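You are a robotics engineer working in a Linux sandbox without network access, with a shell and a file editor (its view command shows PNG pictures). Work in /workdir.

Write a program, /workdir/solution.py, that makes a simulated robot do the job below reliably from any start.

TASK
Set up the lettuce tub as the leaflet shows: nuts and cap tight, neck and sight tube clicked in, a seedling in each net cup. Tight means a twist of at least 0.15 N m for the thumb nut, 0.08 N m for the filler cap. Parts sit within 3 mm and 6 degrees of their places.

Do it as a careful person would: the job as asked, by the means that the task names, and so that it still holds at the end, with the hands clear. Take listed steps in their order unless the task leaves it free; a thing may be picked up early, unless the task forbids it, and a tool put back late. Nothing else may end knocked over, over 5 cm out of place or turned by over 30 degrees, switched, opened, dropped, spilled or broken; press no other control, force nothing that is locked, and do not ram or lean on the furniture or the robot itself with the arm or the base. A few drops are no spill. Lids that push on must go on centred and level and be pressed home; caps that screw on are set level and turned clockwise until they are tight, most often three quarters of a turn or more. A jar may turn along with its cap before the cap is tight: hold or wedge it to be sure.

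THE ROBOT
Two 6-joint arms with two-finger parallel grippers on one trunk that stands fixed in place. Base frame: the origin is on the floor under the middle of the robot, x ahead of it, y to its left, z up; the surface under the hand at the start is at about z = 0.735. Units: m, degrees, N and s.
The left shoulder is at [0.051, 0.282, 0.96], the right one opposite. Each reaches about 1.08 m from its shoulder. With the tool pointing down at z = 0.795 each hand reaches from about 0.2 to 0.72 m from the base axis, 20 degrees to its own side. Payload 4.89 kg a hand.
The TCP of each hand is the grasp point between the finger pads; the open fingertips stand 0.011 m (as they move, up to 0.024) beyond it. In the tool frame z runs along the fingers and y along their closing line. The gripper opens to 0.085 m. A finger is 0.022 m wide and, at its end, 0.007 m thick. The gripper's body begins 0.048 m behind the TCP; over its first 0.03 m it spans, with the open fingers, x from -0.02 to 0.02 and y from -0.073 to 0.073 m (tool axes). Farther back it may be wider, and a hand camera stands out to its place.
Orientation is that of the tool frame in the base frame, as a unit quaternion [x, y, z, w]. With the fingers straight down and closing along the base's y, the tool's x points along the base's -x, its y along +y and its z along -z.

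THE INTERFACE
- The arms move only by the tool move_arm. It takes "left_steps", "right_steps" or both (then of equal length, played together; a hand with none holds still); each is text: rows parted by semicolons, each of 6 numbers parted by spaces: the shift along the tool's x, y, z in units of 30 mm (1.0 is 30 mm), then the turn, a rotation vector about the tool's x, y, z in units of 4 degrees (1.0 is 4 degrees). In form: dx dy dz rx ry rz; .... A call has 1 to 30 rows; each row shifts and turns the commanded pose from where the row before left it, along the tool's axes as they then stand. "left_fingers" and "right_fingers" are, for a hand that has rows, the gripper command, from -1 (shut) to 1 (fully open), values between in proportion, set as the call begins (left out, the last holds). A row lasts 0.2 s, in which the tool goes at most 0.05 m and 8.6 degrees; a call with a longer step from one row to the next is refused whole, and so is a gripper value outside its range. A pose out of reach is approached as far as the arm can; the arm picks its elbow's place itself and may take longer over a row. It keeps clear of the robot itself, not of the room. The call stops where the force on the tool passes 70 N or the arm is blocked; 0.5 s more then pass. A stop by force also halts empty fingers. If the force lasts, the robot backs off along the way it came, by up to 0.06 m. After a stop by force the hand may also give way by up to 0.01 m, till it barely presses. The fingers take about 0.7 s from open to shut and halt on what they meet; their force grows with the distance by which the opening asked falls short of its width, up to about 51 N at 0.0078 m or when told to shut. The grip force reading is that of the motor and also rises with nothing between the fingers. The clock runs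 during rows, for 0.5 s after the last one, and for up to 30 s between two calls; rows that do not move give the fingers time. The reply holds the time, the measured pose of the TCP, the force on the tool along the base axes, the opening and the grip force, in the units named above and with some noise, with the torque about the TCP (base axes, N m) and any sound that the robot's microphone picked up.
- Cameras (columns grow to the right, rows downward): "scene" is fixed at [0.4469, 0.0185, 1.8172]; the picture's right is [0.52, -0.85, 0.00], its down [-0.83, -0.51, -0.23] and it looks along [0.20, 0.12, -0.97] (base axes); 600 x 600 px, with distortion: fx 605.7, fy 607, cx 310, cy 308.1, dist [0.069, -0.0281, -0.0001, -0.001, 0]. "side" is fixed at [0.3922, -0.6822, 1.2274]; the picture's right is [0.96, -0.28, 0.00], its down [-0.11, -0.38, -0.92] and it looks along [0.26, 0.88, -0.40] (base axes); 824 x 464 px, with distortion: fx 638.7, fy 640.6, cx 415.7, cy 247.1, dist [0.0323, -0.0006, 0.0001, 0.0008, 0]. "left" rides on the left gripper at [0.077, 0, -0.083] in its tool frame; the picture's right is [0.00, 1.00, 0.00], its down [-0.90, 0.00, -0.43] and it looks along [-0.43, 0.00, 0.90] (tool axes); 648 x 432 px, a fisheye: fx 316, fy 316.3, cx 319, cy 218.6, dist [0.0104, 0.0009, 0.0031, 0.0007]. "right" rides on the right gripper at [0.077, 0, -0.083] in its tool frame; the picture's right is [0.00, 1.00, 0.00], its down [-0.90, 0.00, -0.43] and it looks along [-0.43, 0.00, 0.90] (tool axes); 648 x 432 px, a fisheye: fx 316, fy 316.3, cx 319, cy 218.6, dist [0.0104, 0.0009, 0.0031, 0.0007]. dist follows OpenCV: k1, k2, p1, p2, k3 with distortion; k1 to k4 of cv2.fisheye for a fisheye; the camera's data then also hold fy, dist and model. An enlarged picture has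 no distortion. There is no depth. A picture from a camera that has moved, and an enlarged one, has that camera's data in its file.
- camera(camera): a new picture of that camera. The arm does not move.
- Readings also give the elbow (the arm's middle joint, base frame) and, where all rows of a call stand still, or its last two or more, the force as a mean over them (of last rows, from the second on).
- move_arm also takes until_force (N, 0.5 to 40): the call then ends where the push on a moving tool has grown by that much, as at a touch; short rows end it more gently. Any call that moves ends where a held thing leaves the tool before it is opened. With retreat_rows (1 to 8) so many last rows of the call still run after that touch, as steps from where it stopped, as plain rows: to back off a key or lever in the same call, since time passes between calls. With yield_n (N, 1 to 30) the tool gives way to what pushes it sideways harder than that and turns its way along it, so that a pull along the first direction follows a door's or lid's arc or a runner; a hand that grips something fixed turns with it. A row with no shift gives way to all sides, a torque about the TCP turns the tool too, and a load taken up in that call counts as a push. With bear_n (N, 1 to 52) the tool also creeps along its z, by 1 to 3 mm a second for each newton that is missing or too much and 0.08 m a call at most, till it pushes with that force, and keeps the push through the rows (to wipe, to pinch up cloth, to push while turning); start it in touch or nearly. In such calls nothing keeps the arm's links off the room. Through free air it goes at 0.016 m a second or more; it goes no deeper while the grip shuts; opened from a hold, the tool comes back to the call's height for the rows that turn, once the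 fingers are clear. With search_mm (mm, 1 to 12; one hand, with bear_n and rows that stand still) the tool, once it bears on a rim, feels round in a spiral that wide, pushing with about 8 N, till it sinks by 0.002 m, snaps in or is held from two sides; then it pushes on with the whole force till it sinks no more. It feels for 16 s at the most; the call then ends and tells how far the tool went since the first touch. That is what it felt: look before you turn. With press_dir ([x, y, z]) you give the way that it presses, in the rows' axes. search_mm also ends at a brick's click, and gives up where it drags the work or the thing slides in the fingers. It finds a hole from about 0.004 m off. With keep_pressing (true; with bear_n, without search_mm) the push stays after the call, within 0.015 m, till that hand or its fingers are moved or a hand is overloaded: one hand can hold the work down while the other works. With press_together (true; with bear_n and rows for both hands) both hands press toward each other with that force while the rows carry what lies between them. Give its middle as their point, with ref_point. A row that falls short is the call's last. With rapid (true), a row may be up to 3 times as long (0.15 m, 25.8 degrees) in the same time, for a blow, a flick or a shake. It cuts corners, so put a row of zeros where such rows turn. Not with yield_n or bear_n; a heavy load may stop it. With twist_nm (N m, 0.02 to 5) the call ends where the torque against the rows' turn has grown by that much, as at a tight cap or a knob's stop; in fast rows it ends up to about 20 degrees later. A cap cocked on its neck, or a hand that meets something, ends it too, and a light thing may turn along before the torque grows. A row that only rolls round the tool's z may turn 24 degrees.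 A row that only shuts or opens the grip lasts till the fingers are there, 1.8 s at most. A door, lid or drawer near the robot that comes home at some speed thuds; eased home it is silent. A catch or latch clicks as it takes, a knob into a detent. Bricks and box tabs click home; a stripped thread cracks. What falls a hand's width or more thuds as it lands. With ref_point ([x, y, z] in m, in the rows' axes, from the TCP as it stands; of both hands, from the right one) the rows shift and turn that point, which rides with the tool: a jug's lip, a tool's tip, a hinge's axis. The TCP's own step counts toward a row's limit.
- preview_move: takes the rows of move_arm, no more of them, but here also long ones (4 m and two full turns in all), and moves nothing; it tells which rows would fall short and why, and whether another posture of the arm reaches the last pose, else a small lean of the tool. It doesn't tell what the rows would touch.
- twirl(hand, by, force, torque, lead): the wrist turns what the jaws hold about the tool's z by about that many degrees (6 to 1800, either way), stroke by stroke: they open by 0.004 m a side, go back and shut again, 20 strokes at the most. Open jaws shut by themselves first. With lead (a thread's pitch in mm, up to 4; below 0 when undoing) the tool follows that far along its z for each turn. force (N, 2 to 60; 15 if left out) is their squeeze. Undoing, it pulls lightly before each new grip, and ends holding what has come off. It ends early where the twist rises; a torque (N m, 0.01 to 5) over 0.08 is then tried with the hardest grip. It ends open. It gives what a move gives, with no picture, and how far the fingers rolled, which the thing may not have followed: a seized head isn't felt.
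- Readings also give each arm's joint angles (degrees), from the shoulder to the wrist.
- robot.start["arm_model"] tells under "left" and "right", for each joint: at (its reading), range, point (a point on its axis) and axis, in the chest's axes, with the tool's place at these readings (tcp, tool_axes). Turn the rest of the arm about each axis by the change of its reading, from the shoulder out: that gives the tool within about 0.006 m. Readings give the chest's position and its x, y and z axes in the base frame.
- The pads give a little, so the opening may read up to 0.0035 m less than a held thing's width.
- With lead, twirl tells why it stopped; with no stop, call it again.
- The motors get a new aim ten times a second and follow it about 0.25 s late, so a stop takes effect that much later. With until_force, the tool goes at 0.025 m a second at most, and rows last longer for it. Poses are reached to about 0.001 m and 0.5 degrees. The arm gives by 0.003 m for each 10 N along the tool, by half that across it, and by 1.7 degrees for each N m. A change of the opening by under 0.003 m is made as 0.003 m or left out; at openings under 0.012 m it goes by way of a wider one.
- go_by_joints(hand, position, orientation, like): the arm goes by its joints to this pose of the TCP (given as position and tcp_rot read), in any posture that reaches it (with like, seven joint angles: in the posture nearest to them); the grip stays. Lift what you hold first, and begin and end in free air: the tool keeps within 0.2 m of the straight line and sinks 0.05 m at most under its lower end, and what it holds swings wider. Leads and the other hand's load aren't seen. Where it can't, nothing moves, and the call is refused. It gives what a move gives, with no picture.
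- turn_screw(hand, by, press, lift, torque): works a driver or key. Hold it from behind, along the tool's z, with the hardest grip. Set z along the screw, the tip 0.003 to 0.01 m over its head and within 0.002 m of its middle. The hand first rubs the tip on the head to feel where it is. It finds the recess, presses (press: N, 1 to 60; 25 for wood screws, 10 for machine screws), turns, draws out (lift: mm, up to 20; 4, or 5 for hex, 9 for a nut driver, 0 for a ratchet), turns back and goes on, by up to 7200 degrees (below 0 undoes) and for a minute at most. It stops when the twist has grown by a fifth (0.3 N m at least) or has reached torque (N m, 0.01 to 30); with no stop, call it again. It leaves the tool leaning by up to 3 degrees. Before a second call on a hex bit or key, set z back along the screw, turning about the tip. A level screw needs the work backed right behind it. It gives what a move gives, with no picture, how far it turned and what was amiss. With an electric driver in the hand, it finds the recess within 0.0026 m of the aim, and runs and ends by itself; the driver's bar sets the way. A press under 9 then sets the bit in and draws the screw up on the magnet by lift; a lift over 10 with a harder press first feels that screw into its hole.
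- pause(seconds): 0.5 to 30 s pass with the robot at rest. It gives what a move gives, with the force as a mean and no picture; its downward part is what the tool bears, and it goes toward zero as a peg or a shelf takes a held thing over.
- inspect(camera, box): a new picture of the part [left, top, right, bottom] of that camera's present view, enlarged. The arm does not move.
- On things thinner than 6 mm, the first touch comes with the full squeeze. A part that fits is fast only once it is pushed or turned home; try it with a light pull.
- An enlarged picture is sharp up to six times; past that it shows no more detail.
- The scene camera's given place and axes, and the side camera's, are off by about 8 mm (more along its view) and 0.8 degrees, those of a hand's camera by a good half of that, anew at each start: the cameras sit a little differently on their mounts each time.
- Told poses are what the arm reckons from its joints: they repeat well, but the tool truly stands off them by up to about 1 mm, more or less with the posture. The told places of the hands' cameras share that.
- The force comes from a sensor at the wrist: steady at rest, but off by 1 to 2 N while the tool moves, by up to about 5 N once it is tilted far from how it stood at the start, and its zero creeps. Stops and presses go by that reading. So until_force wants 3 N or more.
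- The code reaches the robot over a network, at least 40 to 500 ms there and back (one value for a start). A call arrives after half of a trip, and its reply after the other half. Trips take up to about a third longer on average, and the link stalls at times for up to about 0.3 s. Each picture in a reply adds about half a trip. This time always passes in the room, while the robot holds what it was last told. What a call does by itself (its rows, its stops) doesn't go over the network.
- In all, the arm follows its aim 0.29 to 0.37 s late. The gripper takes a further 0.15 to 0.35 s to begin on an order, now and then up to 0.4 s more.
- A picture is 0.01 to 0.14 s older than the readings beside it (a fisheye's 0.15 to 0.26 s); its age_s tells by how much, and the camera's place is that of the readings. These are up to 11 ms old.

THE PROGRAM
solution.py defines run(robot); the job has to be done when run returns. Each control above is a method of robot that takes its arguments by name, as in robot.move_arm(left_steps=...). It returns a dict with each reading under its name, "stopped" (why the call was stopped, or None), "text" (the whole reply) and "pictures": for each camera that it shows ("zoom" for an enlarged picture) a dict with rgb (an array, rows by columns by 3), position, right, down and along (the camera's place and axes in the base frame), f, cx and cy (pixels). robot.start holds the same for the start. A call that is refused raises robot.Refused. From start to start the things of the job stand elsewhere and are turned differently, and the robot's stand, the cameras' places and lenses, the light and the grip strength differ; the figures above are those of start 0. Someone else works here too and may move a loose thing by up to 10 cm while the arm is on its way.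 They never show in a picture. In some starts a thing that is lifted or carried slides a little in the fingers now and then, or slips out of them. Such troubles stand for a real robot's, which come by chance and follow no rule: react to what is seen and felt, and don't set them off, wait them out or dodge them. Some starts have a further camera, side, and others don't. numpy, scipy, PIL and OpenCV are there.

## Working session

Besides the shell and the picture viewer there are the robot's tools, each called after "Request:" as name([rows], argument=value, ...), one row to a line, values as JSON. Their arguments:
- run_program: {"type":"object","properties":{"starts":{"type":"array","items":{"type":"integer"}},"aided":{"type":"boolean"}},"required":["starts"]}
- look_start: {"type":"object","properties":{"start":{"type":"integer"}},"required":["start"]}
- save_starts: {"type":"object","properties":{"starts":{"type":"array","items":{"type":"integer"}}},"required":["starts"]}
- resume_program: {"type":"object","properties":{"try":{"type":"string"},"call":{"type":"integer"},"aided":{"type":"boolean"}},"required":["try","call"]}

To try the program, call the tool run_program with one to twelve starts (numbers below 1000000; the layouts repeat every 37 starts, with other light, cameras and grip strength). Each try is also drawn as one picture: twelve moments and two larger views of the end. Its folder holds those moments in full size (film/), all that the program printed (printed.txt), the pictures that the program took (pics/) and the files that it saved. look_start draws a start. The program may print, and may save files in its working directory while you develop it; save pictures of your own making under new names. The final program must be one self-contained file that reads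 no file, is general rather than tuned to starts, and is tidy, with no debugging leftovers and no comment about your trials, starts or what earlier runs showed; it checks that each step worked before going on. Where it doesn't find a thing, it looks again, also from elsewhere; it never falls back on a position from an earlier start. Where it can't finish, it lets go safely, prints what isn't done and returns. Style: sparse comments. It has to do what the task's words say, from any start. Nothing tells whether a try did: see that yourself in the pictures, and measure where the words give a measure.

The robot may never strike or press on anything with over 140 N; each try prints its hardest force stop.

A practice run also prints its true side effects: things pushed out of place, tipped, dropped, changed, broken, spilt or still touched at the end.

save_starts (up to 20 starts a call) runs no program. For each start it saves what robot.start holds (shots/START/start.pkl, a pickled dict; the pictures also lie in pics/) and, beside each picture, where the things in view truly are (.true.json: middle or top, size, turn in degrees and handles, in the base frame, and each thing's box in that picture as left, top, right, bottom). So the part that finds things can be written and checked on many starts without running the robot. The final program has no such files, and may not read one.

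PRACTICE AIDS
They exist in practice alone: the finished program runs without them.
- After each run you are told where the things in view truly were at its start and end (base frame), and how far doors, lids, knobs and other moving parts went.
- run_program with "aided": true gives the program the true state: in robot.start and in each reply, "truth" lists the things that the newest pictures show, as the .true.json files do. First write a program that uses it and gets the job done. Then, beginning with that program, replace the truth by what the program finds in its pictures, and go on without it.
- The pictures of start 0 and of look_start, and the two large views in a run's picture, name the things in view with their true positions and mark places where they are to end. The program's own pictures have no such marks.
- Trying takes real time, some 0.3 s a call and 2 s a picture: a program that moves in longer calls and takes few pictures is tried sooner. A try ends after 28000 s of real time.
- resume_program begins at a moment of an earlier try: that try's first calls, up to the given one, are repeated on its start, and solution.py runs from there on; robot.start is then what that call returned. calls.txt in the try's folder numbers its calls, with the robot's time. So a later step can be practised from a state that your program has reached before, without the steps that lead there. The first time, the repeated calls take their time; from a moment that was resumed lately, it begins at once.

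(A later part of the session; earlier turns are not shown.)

Request:
run_program(starts=[0,1,2,3,4,5,6,7,8,9,10,11], aided=true)

```text
start 0: the program ran to its end; ended at 3 s after 1 calls; force stops 0; side effects: none; picture: runs/017_start0/film.png
truly, at the start (base frame, m): level float middle [0.58, 0.02, 0.792], turned -90.0 degrees; holed tub lid middle [0.705, 0.51, 0.77], turned 0.0 degrees; net cup middle [0.66, 0.015, 0.767], turned -90.0 degrees; lettuce seedling middle [0.83, 0.404, 0.786], turned -90.0 degrees; net cup middle [0.661, -0.118, 0.767], turned 124.0 degrees; lettuce seedling middle [0.831, 0.334, 0.786], turned -23.0 degrees; net cup middle [0.555, -0.108, 0.767], turned -1.0 degrees; lettuce seedling middle [0.831, 0.266, 0.786], turned 44.0 degrees; net cup middle [0.731, 0.027, 0.767], turned 25.0 degrees; lettuce seedling middle [0.791, 0.19, 0.786], turned 175.0 degrees; net cup middle [0.745, -0.07, 0.767], turned -90.0 degrees; lettuce seedling middle [0.829, 0.125, 0.786], turned 178.0 degrees; net cup middle [0.745, -0.155, 0.767], turned -90.0 degrees; lettuce seedling middle [0.813, 0.017, 0.786], turned 58.0 degrees; thumb nut middle [0.58, -0.04, 0.751], turned -90.0 degrees; thumb nut middle [0.531, -0.007, 0.744], turned 165.0 degrees
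truly, at the end (base frame, m): level float middle [0.58, 0.02, 0.792], turned -90.0 degrees; holed tub lid middle [0.705, 0.51, 0.77], turned 0.0 degrees; net cup middle [0.66, 0.015, 0.767], turned -90.0 degrees; lettuce seedling middle [0.83, 0.404, 0.786], turned -90.0 degrees; net cup middle [0.661, -0.118, 0.767], turned 124.0 degrees; lettuce seedling middle [0.831, 0.334, 0.786], turned -23.0 degrees; net cup middle [0.555, -0.108, 0.767], turned -1.0 degrees; lettuce seedling middle [0.831, 0.266, 0.786], turned 44.0 degrees; net cup middle [0.731, 0.027, 0.767], turned 25.0 degrees; lettuce seedling middle [0.791, 0.19, 0.786], turned 175.0 degrees; net cup middle [0.745, -0.07, 0.767], turned -90.0 degrees; lettuce seedling middle [0.829, 0.125, 0.786], turned 178.0 degrees; net cup middle [0.745, -0.155, 0.767], turned -90.0 degrees; lettuce seedling middle [0.813, 0.017, 0.786], turned 58.0 degrees; thumb nut middle [0.58, -0.04, 0.751], turned -90.0 degrees; thumb nut middle [0.531, -0.007, 0.744], turned 165.0 degrees
CRASH

start 1: the program ran to its end; ended at 3 s after 1 calls; force stops 0; side effects: none; picture: runs/017_start1/film.png
truly, at the start (base frame, m): level float middle [0.545, -0.2, 0.783], turned -170.0 degrees; holed tub lid middle [0.805, 0.41, 0.77], turned 0.0 degrees; net cup middle [0.76, -0.085, 0.767], turned -90.0 degrees; lettuce seedling middle [0.93, 0.304, 0.786], turned -90.0 degrees; net cup middle [0.482, -0.095, 0.758], turned 122.0 degrees; lettuce seedling middle [0.931, 0.235, 0.786], turned -23.0 degrees; net cup middle [0.731, -0.19, 0.767], turned 74.0 degrees; lettuce seedling middle [0.931, 0.166, 0.786], turned 44.0 degrees; net cup middle [0.85, -0.062, 0.767], turned -19.0 degrees;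 lettuce seedling middle [0.93, 0.096, 0.786], turned 111.0 degrees; net cup middle [0.845, -0.17, 0.767], turned -90.0 degrees; lettuce seedling middle [0.929, 0.025, 0.786], turned 178.0 degrees; net cup middle [0.929, -0.101, 0.767], turned 2.0 degrees; lettuce seedling middle [0.876, 0.095, 0.786], turned 89.0 degrees; thumb nut middle [0.691, -0.281, 0.751], turned -70.0 degrees; thumb nut middle [0.642, -0.27, 0.751], turned -4.0 degrees
truly, at the end (base frame, m): level float middle [0.545, -0.2, 0.783], turned -170.0 degrees; holed tub lid middle [0.805, 0.41, 0.77], turned 0.0 degrees; net cup middle [0.76, -0.085, 0.767], turned -90.0 degrees; lettuce seedling middle [0.93, 0.304, 0.786], turned -90.0 degrees; net cup middle [0.482, -0.095, 0.758], turned 122.0 degrees; lettuce seedling middle [0.931, 0.235, 0.786], turned -23.0 degrees; net cup middle [0.731, -0.19, 0.767], turned 74.0 degrees; lettuce seedling middle [0.931, 0.166, 0.786], turned 44.0 degrees; net cup middle [0.85, -0.062, 0.767], turned -19.0 degrees; lettuce seedling middle [0.93, 0.096, 0.786], turned 111.0 degrees; net cup middle [0.845, -0.17, 0.767], turned -90.0 degrees; lettuce seedling middle [0.929, 0.025, 0.786], turned 178.0 degrees; net cup middle [0.929, -0.101, 0.767], turned 2.0 degrees; lettuce seedling middle [0.876, 0.095, 0.786], turned 89.0 degrees; thumb nut middle [0.691, -0.281, 0.751], turned -70.0 degrees; thumb nut middle [0.642, -0.27, 0.751], turned -4.0 degrees
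CRASH

start 2: the program ran to its end; ended at 3 s after 1 calls; force stops 0; side effects: none; picture: runs/017_start2/film.png
truly, at the start (base frame, m): level float middle [0.448, -0.235, 0.783], turned 2.0 degrees; holed tub lid middle [0.705, 0.41, 0.77], turned 0.0 degrees; net cup middle [0.639, -0.085, 0.767], turned 99.0 degrees; lettuce seedling middle [0.83, 0.304, 0.786], turned -90.0 degrees; net cup middle [0.495, -0.089, 0.758], turned -99.0 degrees; lettuce seedling middle [0.831, 0.234, 0.786], turned -23.0 degrees; net cup middle [0.668, -0.214, 0.767], turned -15.0 degrees; lettuce seedling middle [0.831, 0.166, 0.786], turned 44.0 degrees; net cup middle [0.745, -0.085, 0.767], turned -90.0 degrees; lettuce seedling middle [0.83, 0.096, 0.786], turned 111.0 degrees; net cup middle [0.911, -0.152, 0.756], turned -104.0 degrees; lettuce seedling middle [0.829, 0.025, 0.786], turned 178.0 degrees; net cup middle [0.745, -0.255, 0.767], turned -90.0 degrees; lettuce seedling middle [0.829, -0.046, 0.786], turned -115.0 degrees; thumb nut middle [0.433, -0.096, 0.742], turned -9.0 degrees; thumb nut middle [0.593, -0.228, 0.751], turned 134.0 degrees
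truly, at the end (base frame, m): level float middle [0.448, -0.235, 0.783], turned 2.0 degrees; holed tub lid middle [0.705, 0.41, 0.77], turned 0.0 degrees; net cup middle [0.639, -0.085, 0.767], turned 99.0 degrees; lettuce seedling middle [0.83, 0.304, 0.786], turned -90.0 degrees; net cup middle [0.495, -0.089, 0.758], turned -99.0 degrees; lettuce seedling middle [0.831, 0.234, 0.786], turned -23.0 degrees; net cup middle [0.668, -0.214, 0.767], turned -15.0 degrees; lettuce seedling middle [0.831, 0.166, 0.786], turned 44.0 degrees; net cup middle [0.745, -0.085, 0.767], turned -90.0 degrees; lettuce seedling middle [0.83, 0.096, 0.786], turned 111.0 degrees; net cup middle [0.911, -0.152, 0.756], turned -104.0 degrees; lettuce seedling middle [0.829, 0.025, 0.786], turned 178.0 degrees; net cup middle [0.745, -0.255, 0.767], turned -90.0 degrees; lettuce seedling middle [0.829, -0.046, 0.786], turned -115.0 degrees; thumb nut middle [0.433, -0.096, 0.742], turned -9.0 degrees; thumb nut middle [0.593, -0.228, 0.751], turned 134.0 degrees
CRASH

start 3: the program ran to its end; ended at 3 s after 1 calls; force stops 0; side effects: none; picture: runs/017_start3/film.png
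truly, at the start (base frame, m): level float middle [0.356, -0.01, 0.783], turned 4.0 degrees; holed tub lid middle [0.655, 0.51, 0.77], turned 0.0 degrees; net cup middle [0.592, -0.033, 0.767], turned 160.0 degrees; lettuce seedling middle [0.78, 0.404, 0.786], turned -90.0 degrees; net cup middle [0.422, -0.013, 0.758], turned -166.0 degrees; lettuce seedling middle [0.781, 0.334, 0.786], turned -23.0 degrees; net cup middle [0.651, -0.157, 0.767], turned 45.0 degrees; lettuce seedling middle [0.781, 0.266, 0.786], turned 44.0 degrees; net cup middle [0.684, 0.026, 0.767], turned -72.0 degrees; lettuce seedling middle [0.78, 0.196, 0.786], turned 111.0 degrees; net cup middle [0.723, -0.06, 0.767], turned 96.0 degrees; lettuce seedling middle [0.779, 0.125, 0.786], turned 178.0 degrees; net cup middle [0.739, -0.168, 0.767], turned -122.0 degrees; lettuce seedling middle [0.78, 0.054, 0.786], turned -115.0 degrees; thumb nut middle [0.555, -0.118, 0.751], turned 118.0 degrees; thumb nut middle [0.507, 0.011, 0.751], turned -109.0 degrees
truly, at the end (base frame, m): level float middle [0.356, -0.01, 0.783], turned 4.0 degrees; holed tub lid middle [0.655, 0.51, 0.77], turned 0.0 degrees; net cup middle [0.592, -0.033, 0.767], turned 160.0 degrees; lettuce seedling middle [0.78, 0.404, 0.786], turned -90.0 degrees; net cup middle [0.422, -0.013, 0.758], turned -166.0 degrees; lettuce seedling middle [0.781, 0.334, 0.786], turned -23.0 degrees; net cup middle [0.651, -0.157, 0.767], turned 45.0 degrees; lettuce seedling middle [0.781, 0.266, 0.786], turned 44.0 degrees; net cup middle [0.684, 0.026, 0.767], turned -72.0 degrees; lettuce seedling middle [0.78, 0.196, 0.786], turned 111.0 degrees; net cup middle [0.723, -0.06, 0.767], turned 96.0 degrees; lettuce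 seedling middle [0.779, 0.125, 0.786], turned 178.0 degrees; net cup middle [0.739, -0.168, 0.767], turned -122.0 degrees; lettuce seedling middle [0.78, 0.054, 0.786], turned -115.0 degrees; thumb nut middle [0.555, -0.118, 0.751], turned 118.0 degrees; thumb nut middle [0.507, 0.011, 0.751], turned -109.0 degrees
CRASH

start 4: the program ran to its end; ended at 3 s after 1 calls; force stops 0; side effects: none; picture: runs/017_start4/film.png
truly, at the start (base frame, m): level float middle [0.425, -0.058, 0.783], turned 111.0 degrees; holed tub lid middle [0.655, 0.56, 0.77], turned 0.0 degrees; net cup middle [0.538, 0.003, 0.767], turned 5.0 degrees; lettuce seedling middle [0.78, 0.454, 0.786], turned -90.0 degrees; net cup middle [0.623, -0.044, 0.767], turned -82.0 degrees; lettuce seedling middle [0.781, 0.384, 0.786], turned -23.0 degrees; net cup middle [0.441, 0.009, 0.758], turned 12.0 degrees; lettuce seedling middle [0.781, 0.316, 0.786], turned 44.0 degrees; net cup middle [0.695, 0.065, 0.767], turned -90.0 degrees; lettuce seedling middle [0.78, 0.246, 0.786], turned 111.0 degrees; net cup middle [0.695, -0.02, 0.767], turned -90.0 degrees; lettuce seedling middle [0.779, 0.175, 0.786], turned 178.0 degrees; net cup middle [0.695, -0.105, 0.767], turned -90.0 degrees; lettuce seedling middle [0.78, 0.104, 0.786], turned -115.0 degrees; thumb nut middle [0.354, 0.008, 0.742], turned 56.0 degrees; thumb nut middle [0.481, -0.145, 0.744], turned 19.0 degrees
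truly, at the end (base frame, m): level float middle [0.425, -0.058, 0.783], turned 111.0 degrees; holed tub lid middle [0.655, 0.56, 0.77], turned 0.0 degrees; net cup middle [0.538, 0.003, 0.767], turned 5.0 degrees; lettuce seedling middle [0.78, 0.454, 0.786], turned -90.0 degrees; net cup middle [0.623, -0.044, 0.767], turned -82.0 degrees; lettuce seedling middle [0.781, 0.384, 0.786], turned -23.0 degrees; net cup middle [0.441, 0.009, 0.758], turned 12.0 degrees; lettuce seedling middle [0.781, 0.316, 0.786], turned 44.0 degrees; net cup middle [0.695, 0.065, 0.767], turned -90.0 degrees; lettuce seedling middle [0.78, 0.246, 0.786], turned 111.0 degrees; net cup middle [0.695, -0.02, 0.767], turned -90.0 degrees; lettuce seedling middle [0.779, 0.175, 0.786], turned 178.0 degrees; net cup middle [0.695, -0.105, 0.767], turned -90.0 degrees; lettuce seedling middle [0.78, 0.104, 0.786], turned -115.0 degrees; thumb nut middle [0.354, 0.008, 0.742], turned 56.0 degrees; thumb nut middle [0.481, -0.145, 0.744], turned 19.0 degrees
CRASH

start 5: the program ran to its end; ended at 3 s after 1 calls; force stops 0; side effects: none; picture: runs/017_start5/film.png
truly, at the start (base frame, m): level float middle [0.68, -0.13, 0.792], turned -90.0 degrees; holed tub lid middle [0.805, 0.36, 0.77], turned 0.0 degrees; net cup middle [0.569, -0.265, 0.758], turned -96.0 degrees; lettuce seedling middle [0.93, 0.254, 0.786], turned -90.0 degrees; net cup middle [0.76, -0.195, 0.767], turned -22.0 degrees; lettuce seedling middle [0.931, 0.185, 0.786], turned -23.0 degrees; net cup middle [0.731, -0.299, 0.767], turned 62.0 degrees; lettuce seedling middle [0.931, 0.116, 0.786], turned 44.0 degrees; net cup middle [0.845, -0.135, 0.767], turned -90.0 degrees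; lettuce seedling middle [0.93, 0.046, 0.786], turned 111.0 degrees; net cup middle [0.845, -0.22, 0.767], turned -90.0 degrees; lettuce seedling middle [0.929, -0.025, 0.786], turned 178.0 degrees; net cup middle [0.958, -0.187, 0.767], turned -1.0 degrees; lettuce seedling middle [0.783, -0.128, 0.786], turned -177.0 degrees; thumb nut middle [0.647, -0.184, 0.751], turned -88.0 degrees; thumb nut middle [0.486, -0.243, 0.742], turned -64.0 degrees
truly, at the end (base frame, m): level float middle [0.68, -0.13, 0.792], turned -90.0 degrees; holed tub lid middle [0.805, 0.36, 0.77], turned 0.0 degrees; net cup middle [0.569, -0.265, 0.758], turned -96.0 degrees; lettuce seedling middle [0.93, 0.254, 0.786], turned -90.0 degrees; net cup middle [0.76, -0.195, 0.767], turned -22.0 degrees; lettuce seedling middle [0.931, 0.185, 0.786], turned -23.0 degrees; net cup middle [0.731, -0.299, 0.767], turned 62.0 degrees; lettuce seedling middle [0.931, 0.116, 0.786], turned 44.0 degrees; net cup middle [0.845, -0.135, 0.767], turned -90.0 degrees; lettuce seedling middle [0.93, 0.046, 0.786], turned 111.0 degrees; net cup middle [0.845, -0.22, 0.767], turned -90.0 degrees; lettuce seedling middle [0.929, -0.025, 0.786], turned 178.0 degrees; net cup middle [0.958, -0.187, 0.767], turned -1.0 degrees; lettuce seedling middle [0.783, -0.128, 0.786], turned -177.0 degrees; thumb nut middle [0.647, -0.184, 0.751], turned -88.0 degrees; thumb nut middle [0.486, -0.243, 0.742], turned -64.0 degrees
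CRASH

start 6: the program ran to its end; ended at 2 s after 1 calls; force stops 0; side effects: none; picture: runs/017_start6/film.png
truly, at the start (base frame, m): level float middle [0.574, -0.177, 0.749], turned -90.0 degrees; holed tub lid middle [0.805, 0.46, 0.77], turned 0.0 degrees; net cup middle [0.735, -0.041, 0.767], turned 86.0 degrees; lettuce seedling middle [0.93, 0.354, 0.786], turned -90.0 degrees; net cup middle [0.76, -0.12, 0.767], turned -90.0 degrees; lettuce seedling middle [0.931, 0.284, 0.786], turned -23.0 degrees; net cup middle [0.76, -0.205, 0.767], turned -90.0 degrees; lettuce seedling middle [0.931, 0.216, 0.786], turned 44.0 degrees; net cup middle [0.845, -0.035, 0.767], turned -90.0 degrees; lettuce seedling middle [0.93, 0.146, 0.786], turned 111.0 degrees; net cup middle [0.845, -0.12, 0.767], turned -90.0 degrees; lettuce seedling middle [0.929, 0.075, 0.786], turned 178.0 degrees; net cup middle [0.845, -0.205, 0.767], turned -90.0 degrees; lettuce seedling middle [0.929, 0.004, 0.786], turned -115.0 degrees; thumb nut middle [0.504, -0.163, 0.742], turned -32.0 degrees; thumb nut middle [0.684, -0.236, 0.751], turned -68.0 degrees
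truly, at the end (base frame, m): level float middle [0.574, -0.177, 0.749], turned -90.0 degrees; holed tub lid middle [0.805, 0.46, 0.77], turned 0.0 degrees; net cup middle [0.735, -0.041, 0.767], turned 86.0 degrees; lettuce seedling middle [0.93, 0.354, 0.786], turned -90.0 degrees; net cup middle [0.76, -0.12, 0.767], turned -90.0 degrees; lettuce seedling middle [0.931, 0.284, 0.786], turned -23.0 degrees; net cup middle [0.76, -0.205, 0.767], turned -90.0 degrees; lettuce seedling middle [0.931, 0.216, 0.786], turned 44.0 degrees; net cup middle [0.845, -0.035, 0.767], turned -90.0 degrees; lettuce seedling middle [0.93, 0.146, 0.786], turned 111.0 degrees; net cup middle [0.845, -0.12, 0.767], turned -90.0 degrees; lettuce seedling middle [0.929, 0.075, 0.786], turned 178.0 degrees; net cup middle [0.845, -0.205, 0.767], turned -90.0 degrees; lettuce seedling middle [0.929, 0.004, 0.786], turned -115.0 degrees; thumb nut middle [0.504, -0.163, 0.742], turned -32.0 degrees; thumb nut middle [0.684, -0.236, 0.751], turned -68.0 degrees
CRASH

start 7: the program ran to its end; ended at 3 s after 1 calls; force stops 0; side effects: none; picture: runs/017_start7/film.png
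truly, at the start (base frame, m): level float middle [0.548, 0.032, 0.783], turned -173.0 degrees; holed tub lid middle [0.755, 0.56, 0.77], turned 0.0 degrees; net cup middle [0.718, 0.05, 0.767], turned 33.0 degrees; lettuce seedling middle [0.88, 0.454, 0.786], turned -90.0 degrees; net cup middle [0.47, -0.012, 0.758], turned 124.0 degrees; lettuce seedling middle [0.881, 0.384, 0.786], turned -23.0 degrees; net cup middle [0.71, -0.105, 0.767], turned -90.0 degrees; lettuce seedling middle [0.881, 0.316, 0.786], turned 44.0 degrees; net cup middle [0.795, 0.065, 0.767], turned -90.0 degrees; lettuce seedling middle [0.88, 0.246, 0.786], turned 111.0 degrees; net cup middle [0.795, -0.02, 0.767], turned -90.0 degrees; lettuce seedling middle [0.879, 0.175, 0.786], turned 178.0 degrees; net cup middle [0.782, -0.117, 0.767], turned 11.0 degrees; lettuce seedling middle [0.88, 0.104, 0.786], turned -115.0 degrees; thumb nut middle [0.457, -0.082, 0.742], turned 24.0 degrees; thumb nut middle [0.705, -0.03, 0.751], turned 158.0 degrees
truly, at the end (base frame, m): level float middle [0.548, 0.032, 0.783], turned -173.0 degrees; holed tub lid middle [0.755, 0.56, 0.77], turned 0.0 degrees; net cup middle [0.718, 0.05, 0.767], turned 33.0 degrees; lettuce seedling middle [0.88, 0.454, 0.786], turned -90.0 degrees; net cup middle [0.47, -0.012, 0.758], turned 124.0 degrees; lettuce seedling middle [0.881, 0.384, 0.786], turned -23.0 degrees; net cup middle [0.71, -0.105, 0.767], turned -90.0 degrees; lettuce seedling middle [0.881, 0.316, 0.786], turned 44.0 degrees; net cup middle [0.795, 0.065, 0.767], turned -90.0 degrees; lettuce seedling middle [0.88, 0.246, 0.786], turned 111.0 degrees; net cup middle [0.795, -0.02, 0.767], turned -90.0 degrees; lettuce seedling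 middle [0.879, 0.175, 0.786], turned 178.0 degrees; net cup middle [0.782, -0.117, 0.767], turned 11.0 degrees; lettuce seedling middle [0.88, 0.104, 0.786], turned -115.0 degrees; thumb nut middle [0.457, -0.082, 0.742], turned 24.0 degrees; thumb nut middle [0.705, -0.03, 0.751], turned 158.0 degrees
CRASH

start 8: the program ran to its end; ended at 3 s after 1 calls; force stops 0; side effects: none; picture: runs/017_start8/film.png
truly, at the start (base frame, m): level float middle [0.492, -0.066, 0.783], turned -13.0 degrees; holed tub lid middle [0.705, 0.46, 0.77], turned 0.0 degrees; net cup middle [0.593, -0.132, 0.767], turned 100.0 degrees; lettuce seedling middle [0.83, 0.354, 0.786], turned -90.0 degrees; net cup middle [0.66, -0.12, 0.767], turned -90.0 degrees; lettuce seedling middle [0.794, 0.281, 0.786], turned -31.0 degrees; net cup middle [0.582, -0.211, 0.767], turned -92.0 degrees; lettuce seedling middle [0.831, 0.216, 0.786], turned 44.0 degrees; net cup middle [0.745, -0.035, 0.767], turned -90.0 degrees; lettuce seedling middle [0.83, 0.146, 0.786], turned 111.0 degrees; net cup middle [0.745, -0.12, 0.767], turned -90.0 degrees; lettuce seedling middle [0.829, 0.075, 0.786], turned 178.0 degrees; net cup middle [0.745, -0.205, 0.767], turned -90.0 degrees; lettuce seedling middle [0.812, -0.039, 0.786], turned 131.0 degrees; thumb nut middle [0.606, -0.074, 0.751], turned -164.0 degrees; thumb nut middle [0.666, -0.182, 0.751], turned -50.0 degrees
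truly, at the end (base frame, m): level float middle [0.492, -0.066, 0.783], turned -13.0 degrees; holed tub lid middle [0.705, 0.46, 0.77], turned 0.0 degrees; net cup middle [0.593, -0.132, 0.767], turned 100.0 degrees; lettuce seedling middle [0.83, 0.354, 0.786], turned -90.0 degrees; net cup middle [0.66, -0.12, 0.767], turned -90.0 degrees; lettuce seedling middle [0.794, 0.281, 0.786], turned -31.0 degrees; net cup middle [0.582, -0.211, 0.767], turned -92.0 degrees; lettuce seedling middle [0.831, 0.216, 0.786], turned 44.0 degrees; net cup middle [0.745, -0.035, 0.767], turned -90.0 degrees; lettuce seedling middle [0.83, 0.146, 0.786], turned 111.0 degrees; net cup middle [0.745, -0.12, 0.767], turned -90.0 degrees; lettuce seedling middle [0.829, 0.075, 0.786], turned 178.0 degrees; net cup middle [0.745, -0.205, 0.767], turned -90.0 degrees; lettuce seedling middle [0.812, -0.039, 0.786], turned 131.0 degrees; thumb nut middle [0.606, -0.074, 0.751], turned -164.0 degrees; thumb nut middle [0.666, -0.182, 0.751], turned -50.0 degrees
CRASH

start 9: the program ran to its end; ended at 3 s after 1 calls; force stops 0; side effects: none; picture: runs/017_start9/film.png
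truly, at the start (base frame, m): level float middle [0.68, 0.02, 0.792], turned -90.0 degrees; holed tub lid middle [0.805, 0.51, 0.77], turned 0.0 degrees; net cup middle [0.571, 0.002, 0.758], turned -92.0 degrees; lettuce seedling middle [0.93, 0.404, 0.786], turned -90.0 degrees; net cup middle [0.769, -0.026, 0.767], turned 113.0 degrees; lettuce seedling middle [0.931, 0.334, 0.786], turned -23.0 degrees; net cup middle [0.502, -0.157, 0.758], turned -84.0 degrees; lettuce seedling middle [0.931, 0.266, 0.786], turned 44.0 degrees; net cup middle [0.845, 0.015, 0.767], turned -90.0 degrees; lettuce seedling middle [0.93, 0.196, 0.786], turned 111.0 degrees; net cup middle [0.845, -0.07, 0.767], turned -90.0 degrees; lettuce seedling middle [0.929, 0.125, 0.786], turned 178.0 degrees; net cup middle [0.845, -0.155, 0.767], turned -90.0 degrees; lettuce seedling middle [0.93, 0.054, 0.786], turned -115.0 degrees; thumb nut middle [0.742, -0.116, 0.751], turned -91.0 degrees; thumb nut middle [0.648, -0.183, 0.751], turned 7.0 degrees
truly, at the end (base frame, m): level float middle [0.68, 0.02, 0.792], turned -90.0 degrees; holed tub lid middle [0.805, 0.51, 0.77], turned 0.0 degrees; net cup middle [0.571, 0.002, 0.758], turned -92.0 degrees; lettuce seedling middle [0.93, 0.404, 0.786], turned -90.0 degrees; net cup middle [0.769, -0.026, 0.767], turned 113.0 degrees; lettuce seedling middle [0.931, 0.334, 0.786], turned -23.0 degrees; net cup middle [0.502, -0.157, 0.758], turned -84.0 degrees; lettuce seedling middle [0.931, 0.266, 0.786], turned 44.0 degrees; net cup middle [0.845, 0.015, 0.767], turned -90.0 degrees; lettuce seedling middle [0.93, 0.196, 0.786], turned 111.0 degrees; net cup middle [0.845, -0.07, 0.767], turned -90.0 degrees; lettuce seedling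 middle [0.929, 0.125, 0.786], turned 178.0 degrees; net cup middle [0.845, -0.155, 0.767], turned -90.0 degrees; lettuce seedling middle [0.93, 0.054, 0.786], turned -115.0 degrees; thumb nut middle [0.742, -0.116, 0.751], turned -91.0 degrees; thumb nut middle [0.648, -0.183, 0.751], turned 7.0 degrees
CRASH

start 10: the program ran to its end; ended at 3 s after 1 calls; force stops 0; side effects: none; picture: runs/017_start10/film.png
truly, at the start (base frame, m): level float middle [0.522, 0.001, 0.783], turned -91.0 degrees; holed tub lid middle [0.755, 0.51, 0.77], turned 0.0 degrees; net cup middle [0.535, -0.143, 0.758], turned -106.0 degrees; lettuce seedling middle [0.88, 0.404, 0.786], turned -90.0 degrees; net cup middle [0.709, -0.018, 0.767], turned -90.0 degrees; lettuce seedling middle [0.881, 0.334, 0.786], turned -23.0 degrees; net cup middle [0.73, -0.146, 0.767], turned 108.0 degrees; lettuce seedling middle [0.834, 0.276, 0.786], turned 2.0 degrees; net cup middle [0.785, 0.029, 0.767], turned -134.0 degrees; lettuce seedling middle [0.88, 0.196, 0.786], turned 111.0 degrees; net cup middle [0.795, -0.07, 0.767], turned -90.0 degrees; lettuce seedling middle [0.879, 0.125, 0.786], turned 178.0 degrees; net cup middle [0.806, -0.167, 0.767], turned -106.0 degrees; lettuce seedling middle [0.88, 0.054, 0.786], turned -115.0 degrees; thumb nut middle [0.578, -0.028, 0.746], turned 153.0 degrees; thumb nut middle [0.65, -0.17, 0.751], turned -125.0 degrees
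truly, at the end (base frame, m): level float middle [0.522, 0.001, 0.783], turned -91.0 degrees; holed tub lid middle [0.755, 0.51, 0.77], turned 0.0 degrees; net cup middle [0.535, -0.143, 0.758], turned -106.0 degrees; lettuce seedling middle [0.88, 0.404, 0.786], turned -90.0 degrees; net cup middle [0.709, -0.018, 0.767], turned -90.0 degrees; lettuce seedling middle [0.881, 0.334, 0.786], turned -23.0 degrees; net cup middle [0.73, -0.146, 0.767], turned 108.0 degrees; lettuce seedling middle [0.834, 0.276, 0.786], turned 2.0 degrees; net cup middle [0.785, 0.029, 0.767], turned -134.0 degrees; lettuce seedling middle [0.88, 0.196, 0.786], turned 111.0 degrees; net cup middle [0.795, -0.07, 0.767], turned -90.0 degrees; lettuce seedling middle [0.879, 0.125, 0.786], turned 178.0 degrees; net cup middle [0.806, -0.167, 0.767], turned -106.0 degrees; lettuce seedling middle [0.88, 0.054, 0.786], turned -115.0 degrees; thumb nut middle [0.578, -0.028, 0.746], turned 153.0 degrees; thumb nut middle [0.65, -0.17, 0.751], turned -125.0 degrees
CRASH

start 11: the program ran to its end; ended at 3 s after 1 calls; force stops 0; side effects: none; picture: runs/017_start11/film.png
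truly, at the start (base frame, m): level float middle [0.63, -0.08, 0.792], turned -90.0 degrees; holed tub lid middle [0.755, 0.41, 0.77], turned 0.0 degrees; net cup middle [0.71, -0.085, 0.767], turned -90.0 degrees; lettuce seedling middle [0.88, 0.304, 0.786], turned -90.0 degrees; net cup middle [0.456, -0.276, 0.758], turned -90.0 degrees; lettuce seedling middle [0.881, 0.235, 0.786], turned -23.0 degrees; net cup middle [0.464, -0.175, 0.758], turned 106.0 degrees; lettuce seedling middle [0.833, 0.176, 0.786], turned -85.0 degrees; net cup middle [0.808, -0.067, 0.767], turned -97.0 degrees; lettuce seedling middle [0.88, 0.096, 0.786], turned 111.0 degrees; net cup middle [0.807, -0.179, 0.767], turned 5.0 degrees; lettuce seedling middle [0.879, 0.025, 0.786], turned 178.0 degrees; net cup middle [0.795, -0.255, 0.767], turned -90.0 degrees; lettuce seedling middle [0.879, -0.046, 0.786], turned -115.0 degrees; thumb nut middle [0.713, -0.201, 0.751], turned -47.0 degrees; thumb nut middle [0.692, -0.261, 0.751], turned -134.0 degrees
truly, at the end (base frame, m): level float middle [0.63, -0.08, 0.792], turned -90.0 degrees; holed tub lid middle [0.755, 0.41, 0.77], turned 0.0 degrees; net cup middle [0.71, -0.085, 0.767], turned -90.0 degrees; lettuce seedling middle [0.88, 0.304, 0.786], turned -90.0 degrees; net cup middle [0.456, -0.276, 0.758], turned -90.0 degrees; lettuce seedling middle [0.881, 0.235, 0.786], turned -23.0 degrees; net cup middle [0.464, -0.175, 0.758], turned 106.0 degrees; lettuce seedling middle [0.833, 0.176, 0.786], turned -85.0 degrees; net cup middle [0.808, -0.067, 0.767], turned -97.0 degrees; lettuce seedling middle [0.88, 0.096, 0.786], turned 111.0 degrees; net cup middle [0.807, -0.179, 0.767], turned 5.0 degrees;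 lettuce seedling middle [0.879, 0.025, 0.786], turned 178.0 degrees; net cup middle [0.795, -0.255, 0.767], turned -90.0 degrees; lettuce seedling middle [0.879, -0.046, 0.786], turned -115.0 degrees; thumb nut middle [0.713, -0.201, 0.751], turned -47.0 degrees; thumb nut middle [0.692, -0.261, 0.751], turned -134.0 degrees
CRASH
```

```bash
cd /workdir; ls runs | tail -20; cat runs/017_start0/log.txt | tail -30; cat runs/017_start0/printed.txt | tail; cat dev/trace.py
```

```text
013_start6
014_start0
014_start1
014_start2
014_start3
015_start2
015_start3
016_start3
017_start0
017_start1
017_start10
017_start11
017_start2
017_start3
017_start4
017_start5
017_start6
017_start7
017_start8
017_start9
    ~~~~~~~~~~^^
  File "solution.py", line 1468, in g
    r = f(self, *a, **k); after(self, r, *a, **k); return r
  File "solution.py", line 1126, in survey
    self.use(self.left)
    ~~~~~~~~^^^^^^^^^^^
  File "solution.py", line 1076, in use
    self.park()
    ~~~~~~~~~^^
  File "solution.py", line 1072, in park
    self.travel(p, arm.axes(p, -UP, 0.0), OPEN)
    ~~~~~~~~~~~^^^^^^^^^^^^^^^^^^^^^^^^^^^^^^^^
  File "solution.py", line 1064, in travel
    arm.follow(*map(np.array, zip(*poses)), still=0, rapid=True, opening=opening)
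    ~~~~~~~~~~^^^^^^^^^^^^^^^^^^^^^^^^^^^^^^^^^^^^^^^^^^^^^^^^^^^^^^^^^^^^^^^^^^^
  File "solution.py", line 858, in follow
    self.play(np.r_[np.c_[shifts, turns], np.zeros((still, 6))], **options)
    ~~~~~~~~~^^^^^^^^^^^^^^^^^^^^^^^^^^^^^^^^^^^^^^^^^^^^^^^^^^^^^^^^^^^^^^
  File "solution.py", line 849, in play
    self.read(self.call('move_arm', **{self.side + '_steps': text}, **options))
              ~~~~~~~~~^^^^^^^^^^^^^^^^^^^^^^^^^^^^^^^^^^^^^^^^^^^^^^^^^^^^^^^
  File "solution.py", line 806, in call
    return getattr(self.robot, control)(**arguments)
           ~~~~~~~~~~~~~~~~~~~~~~~~~~~~^^^^^^^^^^^^^
  File "solution.py", line 1459, in call
    extra += ['HEARD %r' % r['heard']] * ('heard' in r)
                           ~^^^^^^^^^
KeyError: 'heard'

   2.6 #1 end: real 3 s, cpu 1 s
CRASH


# ======== development tail: logging only ========
import builtins, pickle, time, traceback, os
np.set_printoptions(precision=2, suppress=True, linewidth=200)
_log = open('log.txt', 'w'); _say = builtins.print
_S = dict(clock=0, n=0, calls=0, job=None, t0=time.time())
def print(*a):
    _say('%6.1f #%d' % (_S['clock'], _S['calls']), *a, file=_log, flush=True)
def _loc(p):
    b = _S['job'].bench
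    return np.round(b.tub.local(p), 1) if b else np.round(p, 3)
def _desc(t):
    return '%s@%s t%.0f s%.2f' % (t.shape.name.split()[-1], _loc(t.p), t.tilt, t.score) if t else 'None'
class _Robot:
    def __init__(s, robot): s.robot, s.start, s.Refused = robot, robot.start, robot.Refused
    def __getattr__(s, name):
        def call(**kw):
            r = getattr(s.robot, name)(**kw); _S['calls'] += 1; _S['clock'] = r.get('clock', _S['clock']); _S['reply'] = r
            if name != 'inspect':
                side = kw.get('hand') or ('left' if 'left_steps' in kw else 'right')
                extra = [l[:260] for l in r['text'].split('\n') if l.strip() and not l.startswith(('stopped', 'heard', 'left_', 'right_', 'chest', 'clock', 'left joints', 'right joints'))]
                extra += ['HEARD %r' % r['heard']] * ('heard' in r)
                opts = {k.split('_')[-1] if 'fing' in k else k: (round(v, 2) if isinstance(v, float) else v) for k, v in kw.items() if 'steps' not in k and k not in ('rapid', 'hand')}
                _say('        #%d' % _S['calls'], name[:4], side[0], kw.get(side + '_steps', '').count(';') + 1, opts or '', _loc(np.array(r[side + '_position']) + getattr(_S['job'], side).bias),
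                     'F', np.round(r[side + '_ft_force']), 'w%.1f g%.1f' % (r[side + '_gripper_width'] * 1000, r[side + '_grasp_force']), (r['stopped'] or '')[:75], *extra, file=_log, flush=True)
            return r
        return call
def _wrap(cls, name, after):
    f = getattr(cls, name)
    def g(self, *a, **k):
        r = f(self, *a, **k); after(self, r, *a, **k); return r
    setattr(cls, name, g)
def _state():
    j = _S['job']; b = j.bench; f = lambda t: t and (t.shape.name, t.p, t.R, t.score, t.grain)
    return dict(cams={a.side: (a.camera.shift, a.camera.twist, a.camera.cast, a.bias, f(a.load)) for a in j.arms}, arm=j.arm.side,
                bench=b and dict(tub=f(b.tub), lid=f(b.lid), leaflet=f(b.leaflet), loose=[f(t) for t in b.loose], fitted=[f(t) for t in b.fitted]))
def _looked(arm, view, centre, half):
    pic = dict(_S['reply']['pictures']['zoom']); pic['rgb'] = cv2.imencode('.jpg', pic['rgb'], [cv2.IMWRITE_JPEG_QUALITY, 96, cv2.IMWRITE_JPEG_SAMPLING_FACTOR, cv2.IMWRITE_JPEG_SAMPLING_FACTOR_444])[1]
    _S['n'] += 1; view.n = _S['n']
    with open('views.pkl', 'ab') as f: pickle.dump(dict(n=_S['n'], call=_S['calls'], pic=pic, side=arm.side, w=arm.width, state=_state(), centre=centre, truth=_S['reply'].get('truth')), f)
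    _say('        #%d view %d bias' % (_S['calls'], _S['n']), arm.bias / MM, turn_of(arm.R.T @ view.tool_R), file=_log, flush=True)
_wrap(Arm, 'look', _looked)
_wrap(Hands, 'calibrate', lambda j, r: print('cal', j.arm.side, r.p, turn_of(r.R), j.arm.camera.shift / MM, turn_of(j.arm.camera.twist)))
_wrap(Hands, 'survey', lambda j, r: print('survey', _desc(j.bench.lid), _desc(j.bench.leaflet), *[_desc(t) for t in j.bench.loose]))
_wrap(Hands, 'examine', lambda j, r, t: print('examine', _desc(t), '->', _desc(r), [v.n for v in j.views]))
_wrap(Bench, 'drift', lambda b, r, *a: print('drift', r / MM))
_confirm = Bench.confirm
def _c(b, t, v, e):
    p = t.middle
    try: _confirm(b, t, v, e)
    finally: print('confirm', _desc(t), (t.middle - p) / MM, 'shows %.2f' % v.shows(t))
Bench.confirm = _c
def _load(j, r, v):
    h = j.arm.held; print('load', _desc(r), (r.middle - h.middle) @ j.arm.R / MM, turn_of(r.R @ h.R.T) @ j.arm.R, 'shows %.2f' % v.shows(r), 'view', v.n)
_wrap(Hands, 'check_load', _load)
_align = align
def align(thing, views, *a, **k):
    r = _align(thing, views, *a, **k)
    if thing.shape in (TUB, LID) and len(views) > 1: print('align', thing.shape.name, '%.2f' % r)
    return r
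def _adj(arm, r, p, R): _say('        adjusted', (arm.p - p) / MM, turn_of(arm.R @ R.T), file=_log, flush=True)
_wrap(Arm, 'adjust', _adj)
_plan = plan
def plan(bench, arms, thing, goals, lean, without=()):
    t0 = time.process_time(); w = _plan(bench, arms, thing, goals, lean, without)
    print('plan', _desc(thing), len(without), '->', w and '%s lean %d width %.0f open %.0f cost %.1f %s' % (w.arm.side, w.grip.lean, w.grip.width / MM, w.grip.opening / MM, w.cost, _desc(w.goal)), '%.1fs' % (time.process_time() - t0))
    return w
_init = Job.__init__
def _i(self, robot): _S['job'] = self; _init(self, robot)
Job.__init__ = _i
_run = run
def run(robot):
    try: _run(_Robot(robot))
    except Exception: print(traceback.format_exc()); _say('CRASH')
    print('end: real %.0f s, cpu %.0f s' % (time.time() - _S['t0'], time.process_time()))
```

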